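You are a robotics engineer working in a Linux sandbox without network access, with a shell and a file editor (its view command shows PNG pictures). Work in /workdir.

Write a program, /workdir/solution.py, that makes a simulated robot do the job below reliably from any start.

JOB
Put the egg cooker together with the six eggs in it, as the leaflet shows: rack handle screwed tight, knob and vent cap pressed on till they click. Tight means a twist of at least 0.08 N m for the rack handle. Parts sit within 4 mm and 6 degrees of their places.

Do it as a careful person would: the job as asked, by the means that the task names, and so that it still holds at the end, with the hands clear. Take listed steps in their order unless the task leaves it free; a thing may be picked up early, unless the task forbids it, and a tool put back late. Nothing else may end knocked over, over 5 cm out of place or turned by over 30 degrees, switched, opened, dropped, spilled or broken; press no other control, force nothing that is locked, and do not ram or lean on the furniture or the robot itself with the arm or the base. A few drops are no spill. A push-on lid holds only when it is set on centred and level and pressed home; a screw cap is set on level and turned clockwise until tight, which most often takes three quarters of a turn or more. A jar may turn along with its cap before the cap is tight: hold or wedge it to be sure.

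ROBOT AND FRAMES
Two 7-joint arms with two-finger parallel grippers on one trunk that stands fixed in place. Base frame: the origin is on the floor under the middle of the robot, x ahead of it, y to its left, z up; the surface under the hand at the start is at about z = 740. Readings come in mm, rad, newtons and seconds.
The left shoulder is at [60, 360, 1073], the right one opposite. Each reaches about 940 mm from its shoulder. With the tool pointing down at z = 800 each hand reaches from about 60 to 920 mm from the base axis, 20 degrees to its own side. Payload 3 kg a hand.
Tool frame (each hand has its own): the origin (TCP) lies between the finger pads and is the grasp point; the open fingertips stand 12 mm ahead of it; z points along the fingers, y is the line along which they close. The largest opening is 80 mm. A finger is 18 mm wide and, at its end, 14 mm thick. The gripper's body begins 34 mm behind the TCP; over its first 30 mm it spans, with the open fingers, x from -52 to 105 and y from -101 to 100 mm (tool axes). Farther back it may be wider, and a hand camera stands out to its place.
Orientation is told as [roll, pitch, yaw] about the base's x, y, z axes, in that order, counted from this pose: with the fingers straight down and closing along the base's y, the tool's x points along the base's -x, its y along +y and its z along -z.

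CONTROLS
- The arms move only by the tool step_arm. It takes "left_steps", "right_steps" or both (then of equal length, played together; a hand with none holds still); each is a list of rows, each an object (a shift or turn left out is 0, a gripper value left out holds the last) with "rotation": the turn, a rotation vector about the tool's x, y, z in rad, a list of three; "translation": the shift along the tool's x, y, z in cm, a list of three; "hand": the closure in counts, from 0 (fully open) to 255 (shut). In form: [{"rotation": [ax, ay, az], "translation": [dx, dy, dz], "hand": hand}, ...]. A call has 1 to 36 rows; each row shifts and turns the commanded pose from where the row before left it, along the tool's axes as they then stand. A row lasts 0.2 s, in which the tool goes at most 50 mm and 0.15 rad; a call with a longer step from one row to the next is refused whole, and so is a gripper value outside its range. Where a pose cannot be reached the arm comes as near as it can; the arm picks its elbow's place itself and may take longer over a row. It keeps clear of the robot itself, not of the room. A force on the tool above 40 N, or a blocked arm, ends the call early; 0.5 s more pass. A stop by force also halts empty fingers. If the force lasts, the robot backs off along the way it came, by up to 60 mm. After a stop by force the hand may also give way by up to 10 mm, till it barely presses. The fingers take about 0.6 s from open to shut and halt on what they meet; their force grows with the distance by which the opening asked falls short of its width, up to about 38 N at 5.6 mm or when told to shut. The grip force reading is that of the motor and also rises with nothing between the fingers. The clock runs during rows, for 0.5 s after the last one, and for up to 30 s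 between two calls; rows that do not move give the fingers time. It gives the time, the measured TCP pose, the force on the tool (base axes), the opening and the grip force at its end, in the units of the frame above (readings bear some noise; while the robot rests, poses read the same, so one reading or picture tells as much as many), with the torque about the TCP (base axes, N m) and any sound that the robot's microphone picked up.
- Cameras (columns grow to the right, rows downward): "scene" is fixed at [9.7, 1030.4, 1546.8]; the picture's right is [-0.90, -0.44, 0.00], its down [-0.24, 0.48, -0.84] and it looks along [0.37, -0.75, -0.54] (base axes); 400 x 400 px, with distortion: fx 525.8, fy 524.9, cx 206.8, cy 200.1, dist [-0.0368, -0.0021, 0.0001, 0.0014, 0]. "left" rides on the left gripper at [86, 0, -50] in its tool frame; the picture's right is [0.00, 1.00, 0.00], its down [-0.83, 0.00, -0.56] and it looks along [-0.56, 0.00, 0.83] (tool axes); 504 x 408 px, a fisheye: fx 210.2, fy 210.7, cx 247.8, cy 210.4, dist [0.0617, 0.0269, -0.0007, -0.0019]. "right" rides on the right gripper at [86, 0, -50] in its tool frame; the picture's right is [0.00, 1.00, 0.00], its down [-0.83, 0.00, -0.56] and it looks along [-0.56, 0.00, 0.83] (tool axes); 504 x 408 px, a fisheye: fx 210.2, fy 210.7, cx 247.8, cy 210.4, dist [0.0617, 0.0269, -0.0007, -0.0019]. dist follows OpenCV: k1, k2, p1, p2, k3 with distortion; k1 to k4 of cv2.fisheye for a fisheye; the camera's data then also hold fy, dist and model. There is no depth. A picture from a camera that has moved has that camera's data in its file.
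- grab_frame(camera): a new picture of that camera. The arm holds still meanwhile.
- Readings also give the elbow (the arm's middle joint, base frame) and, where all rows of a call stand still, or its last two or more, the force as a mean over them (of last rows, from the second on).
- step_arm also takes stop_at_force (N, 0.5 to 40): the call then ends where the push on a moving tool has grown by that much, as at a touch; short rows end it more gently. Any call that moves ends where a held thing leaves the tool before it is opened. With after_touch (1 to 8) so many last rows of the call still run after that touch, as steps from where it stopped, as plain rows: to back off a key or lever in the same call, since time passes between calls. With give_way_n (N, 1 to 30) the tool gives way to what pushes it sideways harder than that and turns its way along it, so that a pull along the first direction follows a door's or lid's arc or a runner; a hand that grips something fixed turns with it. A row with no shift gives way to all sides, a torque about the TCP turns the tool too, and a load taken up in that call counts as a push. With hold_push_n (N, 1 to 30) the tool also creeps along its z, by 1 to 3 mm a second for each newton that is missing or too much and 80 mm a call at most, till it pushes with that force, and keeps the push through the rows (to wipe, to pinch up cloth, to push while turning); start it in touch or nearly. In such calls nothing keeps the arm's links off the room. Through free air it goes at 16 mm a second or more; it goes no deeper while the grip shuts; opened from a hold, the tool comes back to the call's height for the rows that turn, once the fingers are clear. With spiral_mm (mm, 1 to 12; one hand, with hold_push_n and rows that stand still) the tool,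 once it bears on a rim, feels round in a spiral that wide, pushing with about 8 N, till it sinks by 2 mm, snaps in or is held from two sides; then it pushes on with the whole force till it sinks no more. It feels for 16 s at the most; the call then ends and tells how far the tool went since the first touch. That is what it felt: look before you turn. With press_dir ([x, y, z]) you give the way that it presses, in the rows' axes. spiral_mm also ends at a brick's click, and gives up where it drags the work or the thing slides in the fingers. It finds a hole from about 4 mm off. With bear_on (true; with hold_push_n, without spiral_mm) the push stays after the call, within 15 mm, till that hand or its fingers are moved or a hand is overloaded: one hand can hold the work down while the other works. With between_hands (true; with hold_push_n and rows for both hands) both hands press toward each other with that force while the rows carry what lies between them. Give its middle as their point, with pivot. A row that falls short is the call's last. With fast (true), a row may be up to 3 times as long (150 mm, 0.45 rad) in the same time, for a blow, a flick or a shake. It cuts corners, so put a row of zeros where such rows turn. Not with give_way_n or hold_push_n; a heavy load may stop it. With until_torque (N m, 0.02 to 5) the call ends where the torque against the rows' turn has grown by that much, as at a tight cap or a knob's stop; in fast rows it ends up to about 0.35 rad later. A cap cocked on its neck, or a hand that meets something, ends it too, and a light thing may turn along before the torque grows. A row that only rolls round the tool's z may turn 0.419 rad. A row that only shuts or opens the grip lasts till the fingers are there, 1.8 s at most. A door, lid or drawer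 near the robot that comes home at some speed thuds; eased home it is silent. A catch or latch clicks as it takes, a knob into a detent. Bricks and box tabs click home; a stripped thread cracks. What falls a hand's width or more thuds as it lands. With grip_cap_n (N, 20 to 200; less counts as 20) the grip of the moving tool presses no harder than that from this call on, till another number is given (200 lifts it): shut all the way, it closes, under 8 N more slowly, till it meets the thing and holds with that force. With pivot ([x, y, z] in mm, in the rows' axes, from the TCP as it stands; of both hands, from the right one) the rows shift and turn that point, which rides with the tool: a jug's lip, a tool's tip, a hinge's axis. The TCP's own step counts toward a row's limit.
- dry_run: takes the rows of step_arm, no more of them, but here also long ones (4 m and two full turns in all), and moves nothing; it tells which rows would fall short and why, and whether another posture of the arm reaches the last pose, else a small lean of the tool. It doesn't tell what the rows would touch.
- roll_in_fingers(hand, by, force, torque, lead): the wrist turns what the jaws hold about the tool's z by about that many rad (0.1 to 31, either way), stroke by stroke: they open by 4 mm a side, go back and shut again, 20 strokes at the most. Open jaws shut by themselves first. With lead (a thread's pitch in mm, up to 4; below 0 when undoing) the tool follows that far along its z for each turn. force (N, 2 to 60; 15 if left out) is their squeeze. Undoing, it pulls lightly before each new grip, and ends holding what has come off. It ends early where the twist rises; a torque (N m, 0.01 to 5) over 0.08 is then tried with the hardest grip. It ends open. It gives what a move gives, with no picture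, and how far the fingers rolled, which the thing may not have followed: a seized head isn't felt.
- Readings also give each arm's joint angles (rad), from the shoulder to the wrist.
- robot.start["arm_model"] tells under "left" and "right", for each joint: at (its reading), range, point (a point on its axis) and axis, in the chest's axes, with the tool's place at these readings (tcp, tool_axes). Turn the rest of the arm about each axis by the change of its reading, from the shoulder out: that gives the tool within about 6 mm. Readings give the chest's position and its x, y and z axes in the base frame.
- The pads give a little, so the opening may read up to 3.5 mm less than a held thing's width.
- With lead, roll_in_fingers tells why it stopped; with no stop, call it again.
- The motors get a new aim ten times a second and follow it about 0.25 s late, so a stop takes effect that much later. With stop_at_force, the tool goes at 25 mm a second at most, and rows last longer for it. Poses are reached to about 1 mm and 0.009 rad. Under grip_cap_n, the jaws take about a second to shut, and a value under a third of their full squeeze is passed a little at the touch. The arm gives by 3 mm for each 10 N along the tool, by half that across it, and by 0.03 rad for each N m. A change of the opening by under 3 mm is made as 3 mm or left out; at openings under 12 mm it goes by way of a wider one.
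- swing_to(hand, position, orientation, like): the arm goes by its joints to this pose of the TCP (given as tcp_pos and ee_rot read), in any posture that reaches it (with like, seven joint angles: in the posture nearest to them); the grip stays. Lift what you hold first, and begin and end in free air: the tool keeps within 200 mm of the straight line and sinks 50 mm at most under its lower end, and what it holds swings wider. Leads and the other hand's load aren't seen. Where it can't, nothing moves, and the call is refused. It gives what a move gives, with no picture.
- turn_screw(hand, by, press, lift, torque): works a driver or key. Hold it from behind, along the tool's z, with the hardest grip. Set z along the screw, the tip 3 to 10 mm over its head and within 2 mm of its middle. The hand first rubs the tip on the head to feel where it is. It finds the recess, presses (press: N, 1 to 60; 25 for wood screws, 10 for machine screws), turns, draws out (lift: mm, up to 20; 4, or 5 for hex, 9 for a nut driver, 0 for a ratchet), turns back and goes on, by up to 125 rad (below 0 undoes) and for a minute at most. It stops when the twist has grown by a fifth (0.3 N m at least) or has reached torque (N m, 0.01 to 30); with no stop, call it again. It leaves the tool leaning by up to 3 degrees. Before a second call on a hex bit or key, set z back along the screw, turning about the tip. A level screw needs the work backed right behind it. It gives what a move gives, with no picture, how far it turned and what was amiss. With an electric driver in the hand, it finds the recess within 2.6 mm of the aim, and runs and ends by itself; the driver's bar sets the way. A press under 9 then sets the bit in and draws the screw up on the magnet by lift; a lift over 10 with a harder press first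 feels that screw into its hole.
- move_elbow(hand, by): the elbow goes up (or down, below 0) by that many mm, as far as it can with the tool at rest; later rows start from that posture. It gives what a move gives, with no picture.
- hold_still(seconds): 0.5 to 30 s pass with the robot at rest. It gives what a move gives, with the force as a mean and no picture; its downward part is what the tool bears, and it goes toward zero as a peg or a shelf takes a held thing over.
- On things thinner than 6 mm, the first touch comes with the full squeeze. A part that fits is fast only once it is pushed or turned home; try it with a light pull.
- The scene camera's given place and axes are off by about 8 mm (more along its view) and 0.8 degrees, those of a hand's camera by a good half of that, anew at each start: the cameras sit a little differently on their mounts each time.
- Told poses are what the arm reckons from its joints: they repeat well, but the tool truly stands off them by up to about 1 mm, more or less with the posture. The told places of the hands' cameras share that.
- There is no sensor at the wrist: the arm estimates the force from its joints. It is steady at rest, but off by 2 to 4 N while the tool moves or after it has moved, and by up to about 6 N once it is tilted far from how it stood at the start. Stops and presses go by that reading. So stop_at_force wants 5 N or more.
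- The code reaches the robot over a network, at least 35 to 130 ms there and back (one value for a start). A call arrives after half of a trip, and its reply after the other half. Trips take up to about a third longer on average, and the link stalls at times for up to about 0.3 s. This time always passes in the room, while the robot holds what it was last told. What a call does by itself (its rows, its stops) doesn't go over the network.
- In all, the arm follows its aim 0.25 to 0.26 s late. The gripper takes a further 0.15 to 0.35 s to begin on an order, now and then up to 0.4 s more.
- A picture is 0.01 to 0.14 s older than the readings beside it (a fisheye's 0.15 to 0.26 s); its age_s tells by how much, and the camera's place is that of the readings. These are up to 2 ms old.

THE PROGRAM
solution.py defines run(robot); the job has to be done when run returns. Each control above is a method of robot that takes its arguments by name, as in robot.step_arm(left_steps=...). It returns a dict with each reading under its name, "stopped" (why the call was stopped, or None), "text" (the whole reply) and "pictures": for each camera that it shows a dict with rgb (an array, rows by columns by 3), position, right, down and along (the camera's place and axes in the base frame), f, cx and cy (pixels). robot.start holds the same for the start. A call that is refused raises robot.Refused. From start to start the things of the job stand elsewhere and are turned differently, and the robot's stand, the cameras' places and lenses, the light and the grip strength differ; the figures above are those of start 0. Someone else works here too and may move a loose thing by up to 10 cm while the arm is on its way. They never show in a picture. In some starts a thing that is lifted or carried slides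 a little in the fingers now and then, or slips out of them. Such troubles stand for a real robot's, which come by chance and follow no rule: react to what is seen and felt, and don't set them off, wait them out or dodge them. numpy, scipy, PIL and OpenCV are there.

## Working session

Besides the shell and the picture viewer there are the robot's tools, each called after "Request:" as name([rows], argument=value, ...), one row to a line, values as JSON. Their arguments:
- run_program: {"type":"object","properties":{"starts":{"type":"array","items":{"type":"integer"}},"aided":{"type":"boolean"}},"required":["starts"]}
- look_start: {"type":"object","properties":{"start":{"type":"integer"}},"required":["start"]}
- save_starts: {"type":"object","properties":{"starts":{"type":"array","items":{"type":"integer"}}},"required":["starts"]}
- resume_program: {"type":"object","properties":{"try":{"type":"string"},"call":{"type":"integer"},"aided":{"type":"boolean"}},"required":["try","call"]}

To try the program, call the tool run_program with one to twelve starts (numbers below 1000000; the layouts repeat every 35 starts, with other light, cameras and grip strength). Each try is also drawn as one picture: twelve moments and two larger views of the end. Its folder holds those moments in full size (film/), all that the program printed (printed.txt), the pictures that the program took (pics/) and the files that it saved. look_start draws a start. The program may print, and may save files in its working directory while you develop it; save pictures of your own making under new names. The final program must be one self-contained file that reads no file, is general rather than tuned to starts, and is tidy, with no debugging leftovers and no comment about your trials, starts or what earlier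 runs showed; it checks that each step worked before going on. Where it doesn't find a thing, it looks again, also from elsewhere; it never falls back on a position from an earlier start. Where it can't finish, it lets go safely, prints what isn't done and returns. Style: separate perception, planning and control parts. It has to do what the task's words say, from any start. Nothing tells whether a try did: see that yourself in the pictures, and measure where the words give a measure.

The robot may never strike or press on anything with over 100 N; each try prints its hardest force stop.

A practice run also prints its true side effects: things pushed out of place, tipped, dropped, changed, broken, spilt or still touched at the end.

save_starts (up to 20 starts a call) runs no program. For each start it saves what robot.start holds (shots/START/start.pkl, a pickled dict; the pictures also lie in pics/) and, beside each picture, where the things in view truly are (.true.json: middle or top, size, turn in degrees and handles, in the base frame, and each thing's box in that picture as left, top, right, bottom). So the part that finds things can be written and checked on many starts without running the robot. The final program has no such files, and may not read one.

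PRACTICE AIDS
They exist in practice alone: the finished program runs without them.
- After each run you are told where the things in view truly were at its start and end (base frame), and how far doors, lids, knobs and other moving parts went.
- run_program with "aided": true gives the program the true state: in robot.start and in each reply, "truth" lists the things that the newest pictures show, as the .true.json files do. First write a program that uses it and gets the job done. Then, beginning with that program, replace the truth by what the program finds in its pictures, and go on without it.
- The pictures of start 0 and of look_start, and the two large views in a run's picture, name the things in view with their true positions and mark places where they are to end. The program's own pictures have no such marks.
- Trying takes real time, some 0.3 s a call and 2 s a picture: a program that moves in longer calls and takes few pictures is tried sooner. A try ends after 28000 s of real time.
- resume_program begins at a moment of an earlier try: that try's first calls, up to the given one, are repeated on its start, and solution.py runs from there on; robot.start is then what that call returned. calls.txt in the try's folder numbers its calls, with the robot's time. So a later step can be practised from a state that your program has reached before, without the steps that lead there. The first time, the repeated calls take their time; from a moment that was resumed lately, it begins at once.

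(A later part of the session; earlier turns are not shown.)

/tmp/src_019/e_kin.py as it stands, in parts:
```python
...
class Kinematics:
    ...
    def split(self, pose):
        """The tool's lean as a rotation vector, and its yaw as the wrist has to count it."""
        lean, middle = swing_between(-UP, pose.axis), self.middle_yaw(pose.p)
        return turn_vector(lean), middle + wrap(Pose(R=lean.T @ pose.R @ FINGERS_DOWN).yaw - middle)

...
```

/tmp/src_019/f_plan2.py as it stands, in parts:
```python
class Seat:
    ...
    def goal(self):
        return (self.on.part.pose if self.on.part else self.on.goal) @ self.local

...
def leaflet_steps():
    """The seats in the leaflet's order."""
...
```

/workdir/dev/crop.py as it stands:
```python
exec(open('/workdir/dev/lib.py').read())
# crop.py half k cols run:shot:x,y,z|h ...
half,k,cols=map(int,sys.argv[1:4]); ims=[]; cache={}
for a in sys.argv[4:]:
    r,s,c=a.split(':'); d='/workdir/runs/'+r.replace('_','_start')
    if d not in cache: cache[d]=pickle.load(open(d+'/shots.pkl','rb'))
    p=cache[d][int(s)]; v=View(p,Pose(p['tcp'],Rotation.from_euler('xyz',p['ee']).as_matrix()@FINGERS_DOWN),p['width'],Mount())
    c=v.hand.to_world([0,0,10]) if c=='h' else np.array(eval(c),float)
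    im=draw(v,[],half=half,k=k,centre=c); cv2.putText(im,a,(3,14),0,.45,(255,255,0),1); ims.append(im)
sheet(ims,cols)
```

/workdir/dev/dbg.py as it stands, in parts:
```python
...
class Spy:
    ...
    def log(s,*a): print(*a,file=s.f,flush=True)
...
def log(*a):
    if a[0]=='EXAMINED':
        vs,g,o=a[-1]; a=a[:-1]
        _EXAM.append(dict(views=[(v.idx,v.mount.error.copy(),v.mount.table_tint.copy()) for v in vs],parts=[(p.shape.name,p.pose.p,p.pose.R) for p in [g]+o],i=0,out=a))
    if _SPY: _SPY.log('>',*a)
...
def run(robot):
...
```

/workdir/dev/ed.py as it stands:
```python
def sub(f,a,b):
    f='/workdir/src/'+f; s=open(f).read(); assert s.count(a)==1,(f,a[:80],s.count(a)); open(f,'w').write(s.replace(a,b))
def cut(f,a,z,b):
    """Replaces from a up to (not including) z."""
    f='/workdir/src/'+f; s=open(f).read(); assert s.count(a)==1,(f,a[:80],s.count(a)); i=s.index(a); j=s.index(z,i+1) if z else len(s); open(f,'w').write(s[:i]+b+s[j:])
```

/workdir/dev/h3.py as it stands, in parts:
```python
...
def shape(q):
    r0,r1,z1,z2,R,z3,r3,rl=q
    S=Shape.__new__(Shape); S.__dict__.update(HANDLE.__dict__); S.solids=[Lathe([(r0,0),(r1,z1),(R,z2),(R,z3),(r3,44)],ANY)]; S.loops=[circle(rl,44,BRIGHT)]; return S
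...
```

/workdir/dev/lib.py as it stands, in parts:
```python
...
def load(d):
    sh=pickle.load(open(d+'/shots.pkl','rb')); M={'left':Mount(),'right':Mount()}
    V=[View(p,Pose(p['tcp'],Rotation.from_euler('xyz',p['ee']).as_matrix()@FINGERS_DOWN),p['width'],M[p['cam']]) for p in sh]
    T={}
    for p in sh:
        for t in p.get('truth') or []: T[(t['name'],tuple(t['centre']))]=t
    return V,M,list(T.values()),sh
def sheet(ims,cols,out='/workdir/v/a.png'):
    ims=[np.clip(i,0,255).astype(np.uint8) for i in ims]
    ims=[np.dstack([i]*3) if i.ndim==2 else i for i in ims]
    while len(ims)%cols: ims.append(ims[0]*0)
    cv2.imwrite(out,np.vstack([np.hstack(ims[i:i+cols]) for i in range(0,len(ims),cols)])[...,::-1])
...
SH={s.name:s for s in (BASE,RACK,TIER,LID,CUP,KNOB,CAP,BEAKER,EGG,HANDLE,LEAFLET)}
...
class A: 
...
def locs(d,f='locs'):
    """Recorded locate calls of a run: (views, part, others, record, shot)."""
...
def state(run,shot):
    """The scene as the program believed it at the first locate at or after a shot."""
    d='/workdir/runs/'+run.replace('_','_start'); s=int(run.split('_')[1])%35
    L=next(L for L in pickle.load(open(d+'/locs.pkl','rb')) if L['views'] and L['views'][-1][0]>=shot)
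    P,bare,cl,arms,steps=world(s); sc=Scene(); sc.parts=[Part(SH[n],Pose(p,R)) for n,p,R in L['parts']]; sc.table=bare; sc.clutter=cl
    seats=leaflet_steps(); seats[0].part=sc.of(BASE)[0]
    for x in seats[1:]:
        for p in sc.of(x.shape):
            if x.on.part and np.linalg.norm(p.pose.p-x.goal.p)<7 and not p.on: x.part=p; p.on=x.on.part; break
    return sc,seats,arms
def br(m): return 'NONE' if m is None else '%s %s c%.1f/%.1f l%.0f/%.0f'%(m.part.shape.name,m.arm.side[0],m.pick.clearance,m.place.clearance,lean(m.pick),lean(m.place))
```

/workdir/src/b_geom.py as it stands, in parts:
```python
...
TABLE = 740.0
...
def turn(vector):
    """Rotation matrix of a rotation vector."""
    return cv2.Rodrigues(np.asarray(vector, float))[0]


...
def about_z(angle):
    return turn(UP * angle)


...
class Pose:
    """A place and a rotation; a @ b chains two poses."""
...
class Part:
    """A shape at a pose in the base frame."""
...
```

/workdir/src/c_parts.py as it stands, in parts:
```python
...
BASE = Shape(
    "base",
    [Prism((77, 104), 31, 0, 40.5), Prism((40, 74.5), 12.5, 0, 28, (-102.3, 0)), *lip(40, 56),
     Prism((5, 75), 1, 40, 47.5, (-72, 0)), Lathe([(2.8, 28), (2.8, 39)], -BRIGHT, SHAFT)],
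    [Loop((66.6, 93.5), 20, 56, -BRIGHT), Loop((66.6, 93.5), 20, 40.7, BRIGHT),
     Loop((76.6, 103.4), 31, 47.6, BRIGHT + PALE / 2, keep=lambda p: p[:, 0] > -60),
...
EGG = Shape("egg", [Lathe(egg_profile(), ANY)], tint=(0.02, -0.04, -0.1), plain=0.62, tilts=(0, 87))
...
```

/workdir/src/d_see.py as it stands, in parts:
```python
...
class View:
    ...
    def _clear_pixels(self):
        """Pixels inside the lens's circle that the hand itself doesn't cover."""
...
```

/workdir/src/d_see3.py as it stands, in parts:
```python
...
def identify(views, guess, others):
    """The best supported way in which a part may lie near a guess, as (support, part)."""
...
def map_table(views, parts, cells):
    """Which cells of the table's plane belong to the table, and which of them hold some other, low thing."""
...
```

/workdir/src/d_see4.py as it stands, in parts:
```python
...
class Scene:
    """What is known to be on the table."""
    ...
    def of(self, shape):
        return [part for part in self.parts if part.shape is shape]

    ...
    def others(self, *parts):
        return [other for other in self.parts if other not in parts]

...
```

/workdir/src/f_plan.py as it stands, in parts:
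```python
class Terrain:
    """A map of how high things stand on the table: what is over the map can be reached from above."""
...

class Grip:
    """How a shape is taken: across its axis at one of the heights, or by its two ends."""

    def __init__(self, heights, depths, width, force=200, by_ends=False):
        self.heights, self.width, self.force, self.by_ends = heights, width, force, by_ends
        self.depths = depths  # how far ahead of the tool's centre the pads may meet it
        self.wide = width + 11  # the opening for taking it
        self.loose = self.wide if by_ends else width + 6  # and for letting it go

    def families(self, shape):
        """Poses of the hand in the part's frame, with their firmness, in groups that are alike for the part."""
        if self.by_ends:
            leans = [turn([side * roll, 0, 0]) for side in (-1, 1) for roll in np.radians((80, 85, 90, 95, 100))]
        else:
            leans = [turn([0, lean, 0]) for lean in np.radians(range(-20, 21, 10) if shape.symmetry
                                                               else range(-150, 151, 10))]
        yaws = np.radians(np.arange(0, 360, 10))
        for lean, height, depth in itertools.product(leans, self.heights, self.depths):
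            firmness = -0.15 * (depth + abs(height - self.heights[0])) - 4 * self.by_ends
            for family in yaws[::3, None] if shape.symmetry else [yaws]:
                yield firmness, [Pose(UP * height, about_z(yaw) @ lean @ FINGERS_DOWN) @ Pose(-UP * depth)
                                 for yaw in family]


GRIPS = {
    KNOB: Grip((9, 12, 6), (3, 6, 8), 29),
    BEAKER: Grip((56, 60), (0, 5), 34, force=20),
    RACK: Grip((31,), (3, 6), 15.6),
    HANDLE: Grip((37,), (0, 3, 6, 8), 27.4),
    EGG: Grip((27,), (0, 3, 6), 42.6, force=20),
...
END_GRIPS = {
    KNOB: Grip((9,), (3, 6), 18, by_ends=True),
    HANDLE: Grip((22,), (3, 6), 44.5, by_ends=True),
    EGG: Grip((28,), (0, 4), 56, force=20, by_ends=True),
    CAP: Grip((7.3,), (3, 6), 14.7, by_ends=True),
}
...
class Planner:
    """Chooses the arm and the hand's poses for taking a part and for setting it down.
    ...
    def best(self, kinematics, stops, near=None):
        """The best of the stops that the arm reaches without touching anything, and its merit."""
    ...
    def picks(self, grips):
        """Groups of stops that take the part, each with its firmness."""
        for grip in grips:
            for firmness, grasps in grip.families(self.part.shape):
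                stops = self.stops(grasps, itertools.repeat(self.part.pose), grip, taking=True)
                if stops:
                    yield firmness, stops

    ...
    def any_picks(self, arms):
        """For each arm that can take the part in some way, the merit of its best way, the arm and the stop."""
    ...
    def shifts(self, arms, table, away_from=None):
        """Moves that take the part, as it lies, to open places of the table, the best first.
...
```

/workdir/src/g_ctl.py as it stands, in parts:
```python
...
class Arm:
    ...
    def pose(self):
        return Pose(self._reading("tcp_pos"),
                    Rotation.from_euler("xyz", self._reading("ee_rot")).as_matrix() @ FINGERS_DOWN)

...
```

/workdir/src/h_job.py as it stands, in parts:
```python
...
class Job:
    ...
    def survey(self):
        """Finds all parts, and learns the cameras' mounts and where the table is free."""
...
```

```bash
cd /workdir; cat > dev/lg.sh <<'E'
#!/bin/bash
# lg.sh run from,to 'locates to keep'
sed -n "$2p" /workdir/runs/${1/_/_start}/log.txt | sed 's/np.float64//g; s/array//g; s/; the commanded.*//; s/\[(.stops so far.*//; s/  */ /g; s/[()]//g; s/\. / /g; s/\.,/,/g; s/\.\]/]/g; s/, / /g; s/\[ /[/g; s/poaching //; s/TROUBLE/T!/' | grep "^>\|shot" | awk -v k="${3:-zzz}" -v w="${4:-130}" '/^> locate/ && $0 !~ k {next} /injected|slipped out|> held|> lean|> touch|> find|LEAN/ && $0 !~ k {next} /shot/{printf "[%s]",$3; next}{print substr($0,2,w)}' | sed -E 's/\[([0-9]+)\](\[[0-9]+\])+\[([0-9]+)\]/[\1-\3]/'
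E
dev/lg.sh 020_42 1,2000 handle | tail -22; echo; dev/lg.sh 020_43 1,3000 | grep -n "" | tail -62 | head -48
```

```text
[30] locate rack handle 0.58 [5.9 -3 -0.3] [-0 -0 0.4]
 T! the rack handle has shifted
[31] locate rack handle 0.57 [5.6 -3 -0.3] [-0 0 -2.3]
 T! the rack handle has shifted
[32] locate rack handle 0.58 [5.8 -2.9 -0.3] [-0 0 -3.9]
 T! the rack handle has shifted
[33] locate rack handle 0.59 [5.6 -3.2 -0.3] [-0 0 -0.5]
 T! the rack handle has shifted
[34] locate rack handle 0.57 [5.6 -3.1 -0.4] [-0 0 -3.8]
 T! the rack handle has shifted
[35] locate rack handle 0.56 [4.9 -4.1 -0.5] [0 -0 6.7]
 T! the rack handle has shifted
[36] locate rack handle 0.58 [5.7 -3.1 -0.3] [0 -0 2.7]
 T! the rack handle has shifted
[37] locate rack handle 0.58 [5.5 -2.9 -0.4] [-0 -0 -0.1]
 T! the rack handle has shifted
[38] locate rack handle 0.58 [5.8 -3.7 -0.3] [0 -0 5.1]
 T! the rack handle has shifted
[39] locate rack handle 0.57 [5.6 -3.2 -0.3] [-0 0 -4]
 T! the rack handle has shifted
[40] locate rack handle 0.59 [5.6 -3.1 -0.2] [-0 0 -3.7]
 T! the rack handle has shifted

8:[16-20] SEATED rack True [0.9 -0.8 0 ] 0.1 q3 -0.45
9: plan rack handle seat left 28.7 [18.0 [482 -112 777] 0 -50 18.0 [616 43 859] 0 -51]
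10:[21][22] threaded 3.2 [-3 0.4 3.5]
11:[23] SEATED rack handle True [3.4 -0.5 4.4] 0.7 q3 -0.302
12:[24] roll 18.71 True [613.3 43.8 861.2] None
13:[25] plan egg seat left 23.0 [18.0 [581 -105 770] 10 -83 4.5 [577 41 816] 10 -150]
14:[26] INJECT egg [568 -8 835] fall 67 None
15:[27][28] guesses egg [0.21 [763 -86 765] 82 0.18 [728 76 772] 14 0.17 [727 157 762] 78 0.12 [557 -111 771] 87]
16:[29-32] ENDS [878 581] [-0.02 -0.96 -0.28]
17: EXAMINED egg 0.26 [763 -86 765] [772.7 -83.1 763.1] 106
18:[33-36] ENDS [751 -204] [-0.15 -0.98 0.13]
19: EXAMINED egg 0.31 [728 76 772] [731.4 79.3 772.2] 82
20:[37-40] ENDS [317 -161] [0.63 0.77 -0.11]
21: EXAMINED egg 0.33 [727 157 762] [718.4 148.8 763.4] 96
22:[41-50] guesses egg [0.98 [574 -12 814] 23 0.2 [798 -367 759] 98 0.16 [773 -104 759] 79]
23:[51-54] ENDS [8143 -13490] [-0.23 0.54 0.81]
24: EXAMINED egg 0.81 [574 -12 814] [575.4 -13.3 813.8] 36
25: plan egg seat right 19.8 [6.0 [575 -13 819] 8 106 6.0 [574 43 818] 30 -1]
26:[55-57] SEATED egg True [-1 0.3 0.43] 1.4 q3 2.086
27:[58] plan egg seat right 20.7 [6.0 [598 -310 777] 10 43 4.5 [648 45 819] 10 29]
28:[59] INJECT egg [667 -234 794] fall 26 None
29:[60][61] guesses egg [0.85 [657 -210 758] 83 0.18 [570 -97 754] 81 0.14 [767 -103 763] 100 0.13 [735 -351 765] 12]
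30:[62-65] ENDS [25415 -20904] [-0.28 0.95 -0.09]
31: EXAMINED egg 0.81 [657 -210 758] [655.7 -214 761.2] 95
32: plan egg seat right 19.8 [4.5 [603 -248 776] 10 13 4.5 [648 42 819] 10 -31]
33:[66-68] SEATED egg True [0.2 0.3 0.43] 1.9 q3 0.417
34:[69] plan egg seat right 24.6 [6.0 [534 -182 776] 0 33 12.0 [578 104 817] 0 79]
35:[70-72] SEATED egg True [-0.3 0 0.43] 1.0 q3 0.654
36:[73] plan egg seat right 21.5 [4.5 [531 -243 776] 10 36 9.0 [649 103 817] 10 49]
37:[74] INJECT egg [731 -71 794] fall 26 None
38:[75][76] guesses egg [1.13 [724 -80 763] 11 0.18 [510 -59 777] 22]
39:[77-80] EXAMINED egg 0.74 [724 -80 763] [724.1 -80.1 767.2] 0
40: plan egg seat right 23.0 [12.0 [725 -81 772] 10 -28 9.0 [649 103 817] 10 49]
41:[81] INJECT egg [734 -26 794] fall 26 None
42:[82][83] guesses egg [1.01 [721 -7 762] 72 0.26 [783 -105 764] 97 0.16 [809 4 770] 14 0.13 [733 -102 772] 95]
43:[84-87] ENDS [24861 -16255] [-0.4 0.91 -0.08]
44: EXAMINED egg 0.75 [721 -7 762] [721 -6.9 761 ] 95
45: plan egg seat right 21.4 [4.5 [528 -305 776] 10 8 9.0 [650 103 817] 10 49]
46:[88-90] SEATED egg True [0 -0.1 0.23] 1.6 q3 0.426
47:[91] plan egg seat left 12.1 [6.0 [654 -212 767] 28 -69 4.5 [576 -22 813] 70 -101]
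48:[92] T! the hand didn't get round the egg
49:[93][94] plan egg seat left 13.3 [9.0 [653 -213 767] 28 -67 4.5 [576 -23 813] 70 -101]
50:[95] T! the hand didn't get round the egg
51:[96][97] plan egg seat left 13.3 [9.0 [654 -213 767] 28 -66 4.5 [576 -23 813] 70 -101]
52:[98] T! the hand didn't get round the egg
53:[99-110] plan lid SHIFT right 26.1 [18.0 [776 -234 803] 0 -2 18.0 [775 -270 803] 0 148]
54:[111-113] plan egg seat left 8.9 [3.0 [657 -213 767] 23 -58 4.5 [576 -22 812] 80 -101]
55:[114] T! the hand didn't get round the egg
```

```bash
cd /workdir; n=$(grep -n "plan rack handle" runs/020_start42/log.txt | tail -1 | cut -d: -f1); sed -n "$n,+28p" runs/020_start42/log.txt | sed 's/np.float64//g; s/array//g; s/  */ /g' | cut -c1-190; echo; n=$(grep -n "didn't get round" runs/020_start43/log.txt | head -1 | cut -d: -f1); sed -n "$((n-8)),+8p" runs/020_start43/log.txt | sed 's/np.float64//g; s/array//g; s/  */ /g' | cut -c1-300
```

```text
> plan rack handle seat right 22.7 [(9.0, ([ 419., -441., 757.]), 1, -22), (18.0, ([581., 39., 858.]), 80, -30)]
#102 step r 18 t210.5 [419.6, -440.8, 791.7] [0.0, 1.0, -21.5] F [0.8, 0.0, 3.2] w 38.2 g 0.0 
#103 shot 27 right 
> locate rack handle 0.63 [-0.4 0.2 0.1] [ 0. -0. -0.4]
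#104 step r 2 t211.6 [418.5, -440.7, 787.3] [-0.7, 1.2, -22.0] F [-0.1, -0.7, 2.2] w 38.2 g 0.0 
#105 step r 7 {'stop_at_force': 8} t213.6 [419.0, -440.7, 757.5] [-0.4, 0.8, -21.9] F [0.3, 0.3, 1.7] w 38.2 g 0.0 
#106 step r 1 {'grip_cap_n': 200} t214.7 [419.0, -440.7, 757.4] [-0.4, 0.8, -21.9] F [0.3, 0.3, 1.7] w 26.3 g 45.1 
#107 step r 4 t216.1 [419.2, -441.0, 772.8] [-0.4, 0.8, -22.0] F [-0.5, -0.5, 1.6] w 26.3 g 45.0 
#108 step r 36 t224.1 [579.4, 39.7, 888.8] [1.1, 80.2, -28.4] F [-0.8, -0.5, 1.2] w 26.3 g 45.4 
#109 step r 1 t224.9 [579.4, 39.7, 888.8] [1.1, 80.2, -28.4] F [-0.8, -0.5, 1.2] w 26.3 g 45.3 
#110 step r 2 t225.8 [581.0, 38.6, 887.3] [-1.0, 79.8, -30.5] F [-1.3, -1.1, 1.3] w 26.3 g 45.2 
#111 shot 28 right 
> held rack handle [0.72 0.65 0.57] [-0.1 0.3 0.5] [-0. 0.9 -0. ]
> locate rack 0.58 [0.4 0.2 0.2] [ 0. -0. 0.1]
#112 step r 3 t227.2 [581.0, 38.5, 876.3] [1.0, 78.8, -28.5] F [0.3, -1.3, 2.0] w 26.3 g 45.2 
#113 step r 17 {'stop_at_force': 5} t230.5 [581.4, 39.1, 861.1] [0.0, 78.9, -29.5] F [1.0, -2.1, 2.8] w 26.3 g 45.0 stopped in row 14 (right hand): touch 
#114 step r 7 {'stop_at_force': 5} t231.9 [581.3, 39.1, 861.1] [0.0, 78.9, -29.5] F [1.2, -1.8, 3.3] w 26.3 g 45.0 stopped in row 4 (right hand): touch 
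#115 step r 6 {'hold_push_n': 8, 'press_dir': [-0.9812801903942766, 0.0, 0.192585534087512], 'spiral_mm': 4} t249.0 [586.5, 36.9, 860.9] [0.5, 78.7, -29.3] F [-2.7, -5.1, 11.2] w 26.3 g 45.0
> threaded 2.5 [ 5.2 -1.8 2.3]
#116 step r 1 t250.6 [586.4, 36.8, 860.9] [0.7, 78.7, -29.1] F [-1.8, -1.7, 3.0] w 33.2 g 0.1 
#117 step r 5 t252.2 [586.0, 38.1, 877.2] [0.7, 78.7, -29.1] F [-0.8, -2.7, 4.1] w 33.2 g 0.1 
#118 step r 3 t253.3 [585.7, 38.6, 902.6] [0.7, 78.7, -29.1] F [-1.0, -1.5, 3.6] w 33.2 g 0.0 
#119 shot 29 right 
> locate rack handle 0.8 [ 0.3 -0. 1.3] [1.3 1.1 0. ]
> SEATED rack handle True [ 5.5 -1.9 3.6] 1.6 q3 0.616
#120 step r 24 t258.9 [579.2, 40.1, 889.4] [0.1, 0.1, 82.8] F [-0.9, -0.8, 2.8] w 38.2 g 0.0 
#121 shot 30 right 
> locate rack handle 0.58 [ 5.9 -3. -0.3] [-0. -0. 0.4]
> TROUBLE the rack handle has shifted

#303 step r 22 t839.0 [399.2, -520.5, 1079.1] [-0.1, 0.1, -0.1] F [-0.6, 0.5, 1.8] w 79.6 g 0.0 
#304 step l 28 t845.4 [653.5, -213.7, 815.7] [14.6, -24.6, -72.4] F [0.1, 0.9, 0.7] w 54.6 g 0.0 
#305 shot 92 left 
> locate egg 0.84 [-0.4 -1.2 0.3] [-0. 0. -6.5]
#306 step l 2 t846.6 [653.8, -212.4, 812.5] [14.7, -24.9, -78.7] F [0.6, 0.8, -0.4] w 54.6 g 0.0 
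#307 step l 11 {'stop_at_force': 8} t849.1 [653.7, -212.9, 781.9] [14.6, -25.0, -78.8] F [-0.1, 1.3, 2.0] w 54.6 g 0.0 stopped in row 9 (left hand): touch 
#308 step l 5 {'stop_at_force': 8} t850.3 [653.9, -213.0, 781.8] [14.6, -24.3, -78.9] F [0.1, 0.8, 1.3] w 54.6 g 0.0 stopped in row 3 (left hand): touch 
#309 step l 3 t851.5 [653.3, -213.0, 811.7] [14.8, -24.4, -78.9] F [0.2, 1.4, -0.2] w 54.6 g 0.1 
> TROUBLE the hand didn't get round the egg
```

```bash
cd /workdir; python3 dev/crop.py 110 2 3 020_43:92:654,-212,761 020_43:62:654,-212,761 020_43:64:654,-212,761 020_44:150:716,-258,761 020_45:100:464,-224,761 020_43:7:570,-250,761; dev/lg.sh 020_44 1,3000 | grep -n "" | sed -n '/INJECT/,$p' | cut -c1-120 | grep -v "SEATED\|ENDS" | head -40
```

```text
19:[37] INJECT egg [702 -228 794] fall 26 None
20:[38][39] guesses egg [1.19 [714 -259 765] 118 0.24 [618 -409 767] 19 0.17 [493 -187 768] 77 0.14 [728 -121 763] 66]
22: EXAMINED egg 0.77 [714 -259 765] [716 -259.1 761.4] 98
23: plan egg seat right 24.6 [6.0 [581 -188 776] 0 13 12.0 [664 -24 818] 0 80]
25:[47] plan egg seat right 23.1 [6.0 [569 -310 776] 0 7 6.0 [595 -23 818] 0 -69]
26:[48] INJECT egg [569 -156 794] fall 26 None
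27:[49][50] guesses egg [1.01 [538 -135 757] 81 0.15 [492 -76 763] 28]
29: EXAMINED egg 0.76 [538 -135 757] [536.9 -134.4 761.4] 83
30: plan egg seat right 23.1 [6.0 [646 -255 776] 0 9 6.0 [594 -24 818] 0 -70]
32:[58] plan egg SHIFT right 20.4 [9.0 [537 -134 761] 10 -12 18.0 [490 240 761] 7 48]
33:[59] INJECT egg [490 240 787] fall 26 None
34:[60][61] guesses egg [1.25 [497 240 765] 81 0.19 [459 389 754] 95 0.11 [575 172 756] 14 0.1 [623 174 765] 12]
36: EXAMINED egg 0.65 [497 240 765] [498.6 240.2 761.6] 99
37: plan egg SHIFT left 24.2 [6.0 [499 240 762] 3 -41 12.0 [491 240 761] 13 19]
38:[66] INJECT egg [493 240 787] fall 26 None
39:[67][68] guesses egg [1.18 [487 227 765] 78 0.22 [458 388 756] 98 0.15 [620 180 770] 19]
41: EXAMINED egg 0.65 [487 227 765] [488 226.8 762 ] 99
42: plan egg seat right 13.5 [9.0 [486 229 767] 32 -14 4.5 [591 102 813] 70 120]
44: T! there is no way to go on with the egg
45:[76][77] guesses egg [0.14 [614 -105 758] 87 0.12 [522 258 756] 85 0.1 [729 161 763] 83]
47: EXAMINED egg 0.19 [614 -105 758] [627.3 -112.6 759.2] 78
49: EXAMINED egg 0.19 [522 258 756] [519.2 263.9 745.9] 41
50:[86-89] EXAMINED egg 0.29 [729 161 763] [744.8 158.4 769 ] 27
51:[90-99] guesses egg [0.64 [716 -262 761] 67 0.15 [794 -357 764] 6]
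53: EXAMINED egg 0.76 [716 -262 761] [715.6 -258.9 761.7] 98
54: T! there is no way to go on with the egg
55:[104][105] guesses egg [1.17 [715 -258 760] 63 0.11 [715 -451 764] 73 0.1 [729 -126 762] 80]
57: EXAMINED egg 0.76 [715 -258 760] [715.7 -258.8 761.7] 97
58: T! there is no way to go on with the egg
59:[110][111] guesses egg [1.11 [715 -258 761] 69]
61: EXAMINED egg 0.72 [715 -258 761] [715.8 -258.7 761.7] 94
62:[116-125] T! there is no way to go on with the egg
63:[126][127] guesses egg [0.16 [456 -165 767] 10 0.15 [476 -81 776] 20]
65: EXAMINED egg 0.28 [456 -165 767] [461.7 -160.2 777.5] 86
67: EXAMINED egg 0.27 [476 -81 776] [470.1 -97.2 780.2] 77
68:[136-145] guesses egg [0.6 [715 -262 761] 69 0.13 [791 -354 770] 3]
70: EXAMINED egg 0.73 [715 -262 761] [715.8 -258.8 762 ] 100
71: T! there is no way to go on with the egg
72:[150][151] guesses egg [1.15 [715 -258 761] 68 0.11 [728 -127 763] 77 0.11 [715 -453 764] 80]
74: EXAMINED egg 0.7 [715 -258 761] [715.4 -258.6 761.8] 99
```

View /workdir/v/a.png

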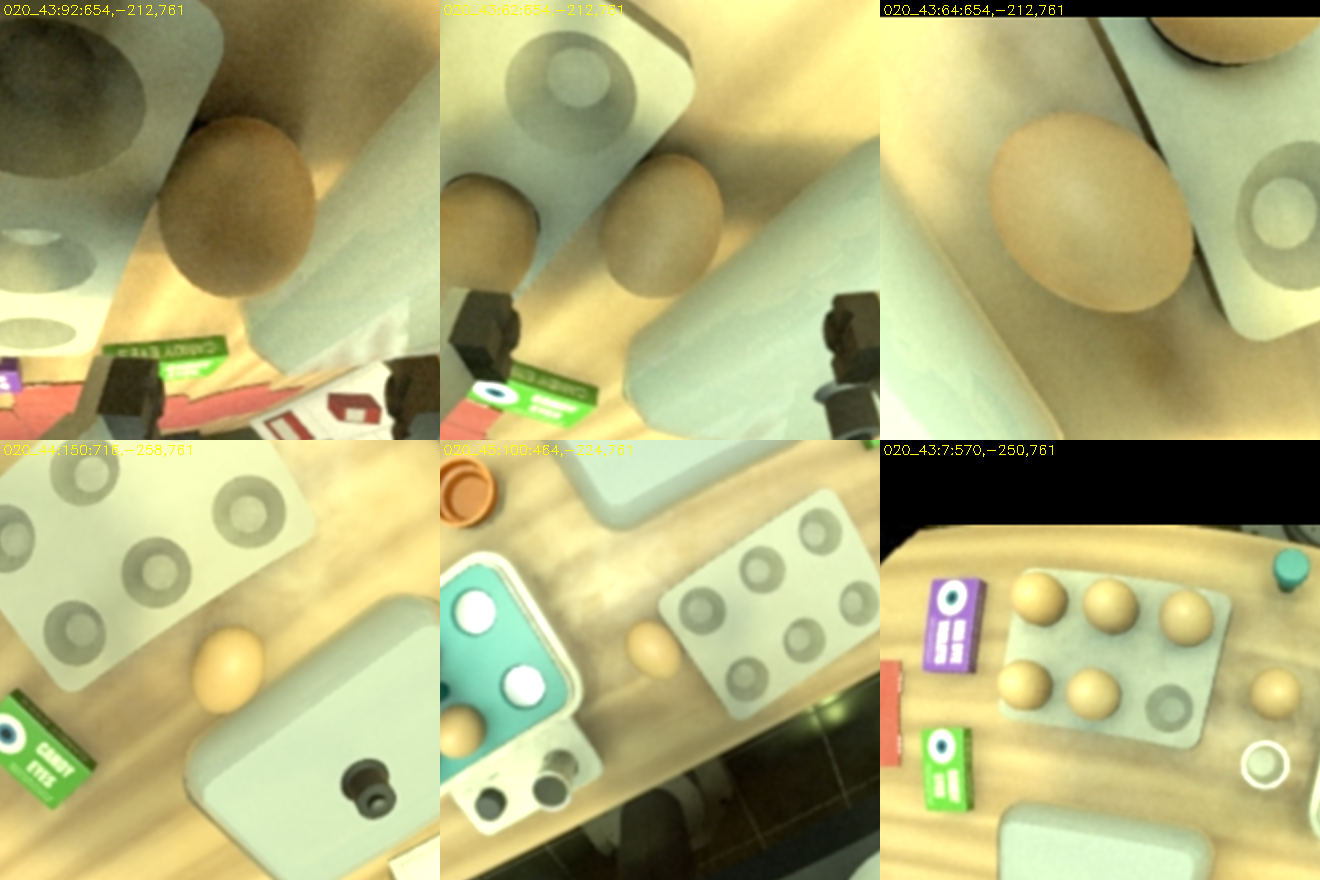

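```bash
cd /workdir; cat >> dev/lib.py <<'E'
def state2(run,shot,f='locs'):
    """Scene, seats and arms of a run at a shot, with the table mapped from its own survey."""
    d='/workdir/runs/'+run.replace('_','_start'); Ls=[L for L in pickle.load(open(d+'/locs.pkl','rb')) if L['views']]
    mk=lambda L:[Part(SH[n],Pose(p,R)) for n,p,R in L['parts']]
    V,M,T,sh=load(d)
    for L in Ls[::-1]:
        for i,e,t in L['views']: M[sh[i]['cam']].error=e; M[sh[i]['cam']].table_tint=t
    n0=Ls[0]['views'][0][0]; V=V[:n0]
    for v in V: v.clear=v._clear_pixels()
    cells=np.dstack(np.mgrid[0:800:2,0:1000:2])*1.5+Terrain.CORNER
    sc=Scene(); sc.table,sc.clutter=(np.kron(m,np.ones((2,2),bool)) for m in map_table(V,mk(Ls[0]),cells)); sc.V=V; sc.first=mk(Ls[0])
    sc.parts=mk(next(L for L in (Ls if f=='locs' else pickle.load(open(d+'/exam.pkl','rb'))) if L['views'][-1][0]>=shot))
    if f!='locs':
        L=next(L for L in pickle.load(open(d+'/exam.pkl','rb')) if L['views'][-1][0]>=shot); vs=[x for x in locs(d,'exam') if x[3]['views'][-1][0]>=shot][0][0]
        sc.parts[0]=identify(vs,sc.parts[0],sc.parts[1:])[1]
    seats=leaflet_steps(); seats[0].part=sc.of(BASE)[0]
    for x in seats[1:]:
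        for p in sc.of(x.shape):
            if x.on.part and np.linalg.norm(p.pose.p-x.goal.p)<7 and not p.on: x.part=p; p.on=x.on.part; break
    st=pickle.load(open('/workdir/shots/%d/start.pkl'%(int(run.split('_')[1])%35),'rb'))
    return sc,seats,{A('left',st):0,A('right',st):0}
def plan_map(sc,k=1):
    T=Terrain(sc.parts); h=((T.heights-TABLE).clip(0,150)*1.2+70)*(T.heights>TABLE)
    im=np.dstack([h+60*sc.table*(h==0),h+40*sc.table*(h==0),h]); im[sc.clutter]=im[sc.clutter]*0.5+(0,0,140)
    return im[100:600,60:560][::-1,::-1]
E
cat > /tmp/z.py <<'E'
exec(open('/workdir/dev/lib.py').read())
ims=[]
for r,s in (('020_43',92),('020_44',103),('020_45',100),('020_49',150),('020_52',100),('020_48',60)):
    sc,seats,arms=state2(r,s); ims.append(cv2.resize(plan_map(sc).astype(np.float32),(400,400),interpolation=cv2.INTER_AREA))
sheet(ims,3)
E
OMP_NUM_THREADS=1 python3 /tmp/z.py && echo ok
```

```text
ok
```

View /workdir/v/a.png

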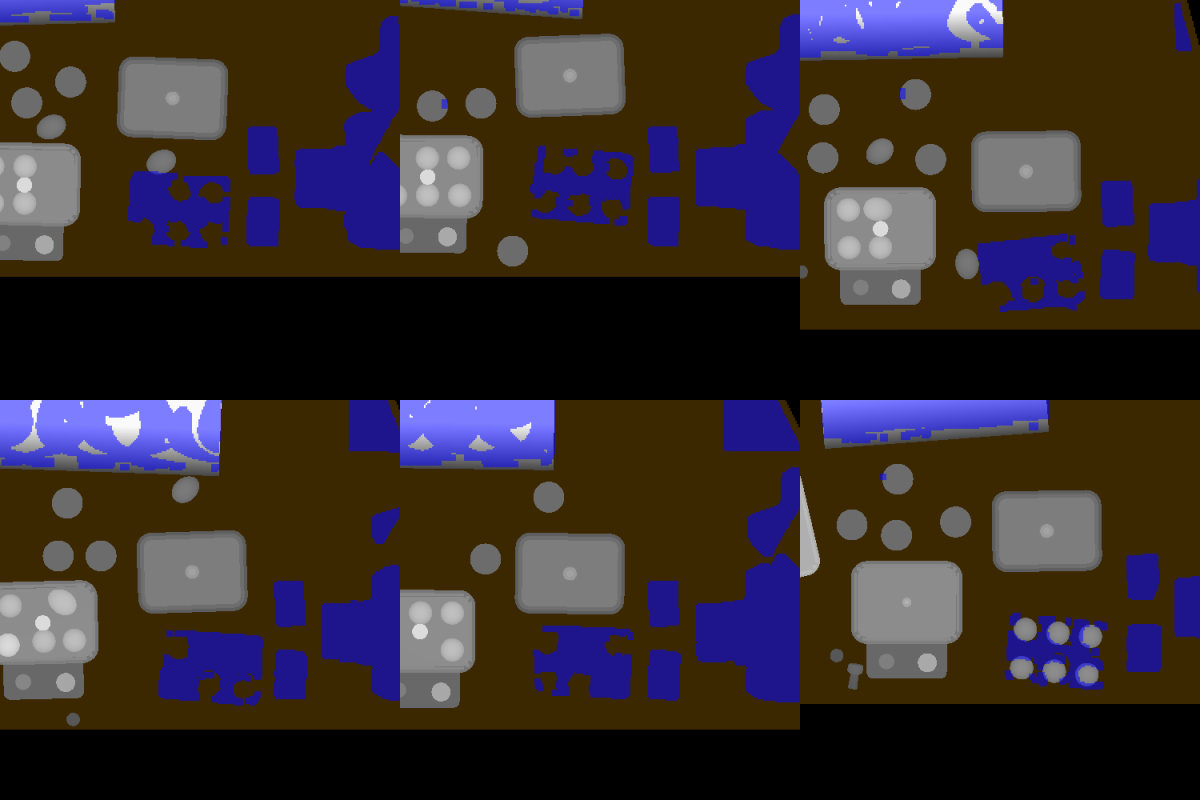

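```bash
cd /workdir; for r in 020_49 020_52 020_48 020_47; do echo == $r; dev/lg.sh $r 1,5000 | cut -c1-105 | grep -v "SEATED\|ENDS\|guesses" | awk '/no way|was$/{n++} n<3' | tail -14; done
```

```text
== 020_49
[79-82] EXAMINED egg 0.73 [421 -251 770] [421.3 -249.3 772.3] 2
 EXAMINED egg 0.76 [580 -28 821] [580.6 -26.9 820.9] 97
 EXAMINED egg 0.65 [796 -259 767] [791.2 -258.9 762.5] 95
 plan egg seat right 24.8 [12.0 [420 -188 777] 11 89 9.0 [507 -53 819] 10 72]
[104] plan egg seat right 26.0 [9.0 [421 -250 777] 2 16 12.0 [574 70 818] 0 12]
[108] T! there is no way to go on with the egg
 EXAMINED egg 0.77 [580 -26 823] [580.3 -27 821.1] 97
[115-118] EXAMINED egg 0.17 [576 -115 768] [575.9 -114.8 769.6] 19
 EXAMINED egg 0.3 [628 -118 766] [640.1 -112.2 774.4] 69
 EXAMINED egg 0.26 [642 30 769] [638.3 21.1 762.9] 102
 EXAMINED egg 0.21 [609 168 754] [612.7 177.7 734.8] 102
[141-144] EXAMINED egg 0.76 [494 -123 769] [493.6 -123.7 771.1] 30
 EXAMINED egg 0.58 [790 -263 769] [791.3 -258.9 762 ] 102
 plan egg seat left 13.7 [1.5 [495 -124 776] 14 44 6.0 [502 69 818] 20 -48]
== 020_52
[54] plan egg seat left 22.0 [6.0 [432 -250 776] 0 -58 4.5 [492 -8 818] 0 -70]
[55] INJECT egg [432 -212 794] fall 26 None
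 T! stopped in row 6 left hand: the held thing left the tool
 EXAMINED egg 0.77 [433 -253 773] [433.3 -252.5 772.5] 73
[72-75] EXAMINED cup 0.62 [637 7 763] [636.5 14.4 756.5] 0
 plan egg seat left 17.2 [18.0 [433 -252 778] 7 -245 6.0 [488 -15 813] 80 -110]
 plan egg seat left 24.6 [6.0 [507 -192 776] 0 -46 12.0 [559 111 818] 0 -80]
[82] plan egg seat right 22.1 [6.0 [502 -315 776] 0 8 6.0 [492 113 819] 0 70]
[83] INJECT egg [426 -72 794] fall 26 None
[86-89] EXAMINED egg 0.74 [425 -87 769] [424.8 -86.2 768.5] 0
 plan egg seat right 25.5 [18.0 [425 -86 774] 0 50 6.0 [490 110 819] 0 70]
[93] T! there is no way to go on with the egg
[96-99] EXAMINED cup 0.54 [629 17 761] [637.4 15.5 755.4] 0
 EXAMINED egg 0.79 [490 54 815] [490.4 55.9 814.4] 66
== 020_48
 plan water beaker seat right 28.0 [18.0 [591 -257 796] 0 70 18.0 [466 -150 810] 0 20]
[13] INJECT water beaker [489 -278 799] fall 26 None
[16-19] EXAMINED water beaker 0.67 [506 -286 776] [507.6 -286.5 773.8] 0
 plan water beaker seat right 27.4 [12.0 [508 -286 797] 0 83 18.0 [466 -152 810] 0 20]
 plan rack seat right 28.1 [18.0 [493 155 774] 0 59 18.0 [580 -111 814] 0 60]
 plan rack handle SHIFT left 19.8 [9.0 [524 -256 758] 1 -112 18.0 [430 75 758] 1 -112]
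[28] INJECT rack handle [460 16 778] fall 26 None
[31-34] EXAMINED rack handle 0.49 [441 -13 753] [440 -12.2 752.1] 79
[35-38] EXAMINED rack handle 0.43 [469 -19 754] [467.2 -18 765.8] 130
[39-42] EXAMINED rack handle 0.34 [517 -89 804] [517.5 -89.1 809.9] 135
 T! there is no way to go on with the rack handle
[55-58] EXAMINED rack handle 0.61 [441 -14 754] [440.8 -12.4 753.1] 79
[59-68] T! there is no way to go on with the rack handle
[71-74] EXAMINED rack handle 0.63 [441 -15 755] [440.6 -12.7 753.1] 79
== 020_47
[54-56] INJECT rack [530 41 840] fall 74 None
[59-62] EXAMINED rack 0.63 [529 50 813] [529.1 50 813.1] 5
 plan rack SHIFT left 26.9 [18.0 [529 50 822] 5 -89 18.0 [430 301 774] 10 -89]
[63-65] plan rack seat left 28.0 [18.0 [430 299 773] 0 1 18.0 [529 41 814] 0 -1]
[66-68] INJECT rack [473 258 792] fall 26 None
[71-74] EXAMINED rack 0.74 [465 264 764] [465.4 264.8 764.3] 0
[75-84] plan rack seat right 27.2 [18.0 [466 264 773] 0 31 18.0 [530 41 814] 0 29]
[85-87] INJECT rack [486 120 829] fall 63 None
[90-93] EXAMINED rack 0.62 [471 170 783] [470.2 172.7 793.2] 20
 plan rack seat left 26.8 [18.0 [469 175 801] 10 -59 18.0 [529 40 814] 10 -91]
[94-96] INJECT rack [491 110 838] fall 53 None
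[99-102] EXAMINED rack 0.61 [516 116 806] [492.9 173 796.3] 21
 plan rack seat left 25.8 [12.0 [492 175 807] 1 -68 18.0 [529 38 817] 20 -91]
[103-105] T! the rack isn't where it was
```

```bash
cd /workdir; cat > /tmp/z.py <<'E'
exec(open('/workdir/dev/lib.py').read())
sc,seats,arms=state2('020_44',103,'exam'); e=sc.parts[0]; print(e.middle,e.pose.axis)
pl=Planner(e,sc.others(e),sc.clutter)
for g in (GRIPS,END_GRIPS):
    S=[s for f,st in pl.picks([g[EGG]]) for s in st]; print(len(S),sorted({s.clearance for s in S}),[pl.best(a.kinematics,S)[0] for a in arms])
print(pl.any_picks(arms)); print([br(m) for m in itertools.islice(pl.shifts(arms,sc.table),3)])
E
OMP_NUM_THREADS=1 python3 /tmp/z.py
```

```text
[ 715.55 -258.87  761.68] [ 0.45 -0.88 -0.14]
0 [] [-inf, -inf]
1 [np.float64(1.5)] [-inf, np.float64(3.588114163604004)]
[(np.float64(-1.0118858363959953), <__main__.A object at 0x7fe79c4dead0>, <__main__.Stop object at 0x7fe79c4df750>)]
[]
```

```bash
cd /workdir; cat > /tmp/e8.py <<'E'
exec(open('/workdir/dev/ed.py').read())
cut('f_plan.py','class Grip:','        yaws = np.radians(np.arange(0, 360, 10))','''class Grip:
    """How a shape is taken: across its axis at one of the heights, or by its ends, up to aslant degrees askew."""

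    def __init__(self, heights, depths, width, force=200, aslant=0, play=3.5):
        self.heights, self.force, self.aslant = heights, force, aslant
        self.depths = depths  # how far ahead of the tool's centre the pads may meet it
        self.width, self.play = width, play  # what the fingers close on, and how much that may vary
        self.wide = width + play + 7.5  # the opening for taking it
        self.loose = self.wide if aslant else width + 6  # and for letting it go

    def families(self, shape):
        """Poses of the hand in the part's frame, with their firmness, in groups that are alike for the part."""
        if self.aslant:
            rolls = np.radians(range(90 - self.aslant, 91 + self.aslant, 10))
            leans = [turn([side * roll, 0, 0]) @ about_z(spin) for side in (-1, 1) for roll in rolls
                     for spin in np.radians(range(-self.aslant + 10, self.aslant, 20))]
        else:
            leans = [turn([0, lean, 0]) for lean in np.radians(range(-20, 21, 10) if shape.symmetry
                                                               else range(-150, 151, 10))]
''')
E
echo
```

```text
(no output)
```

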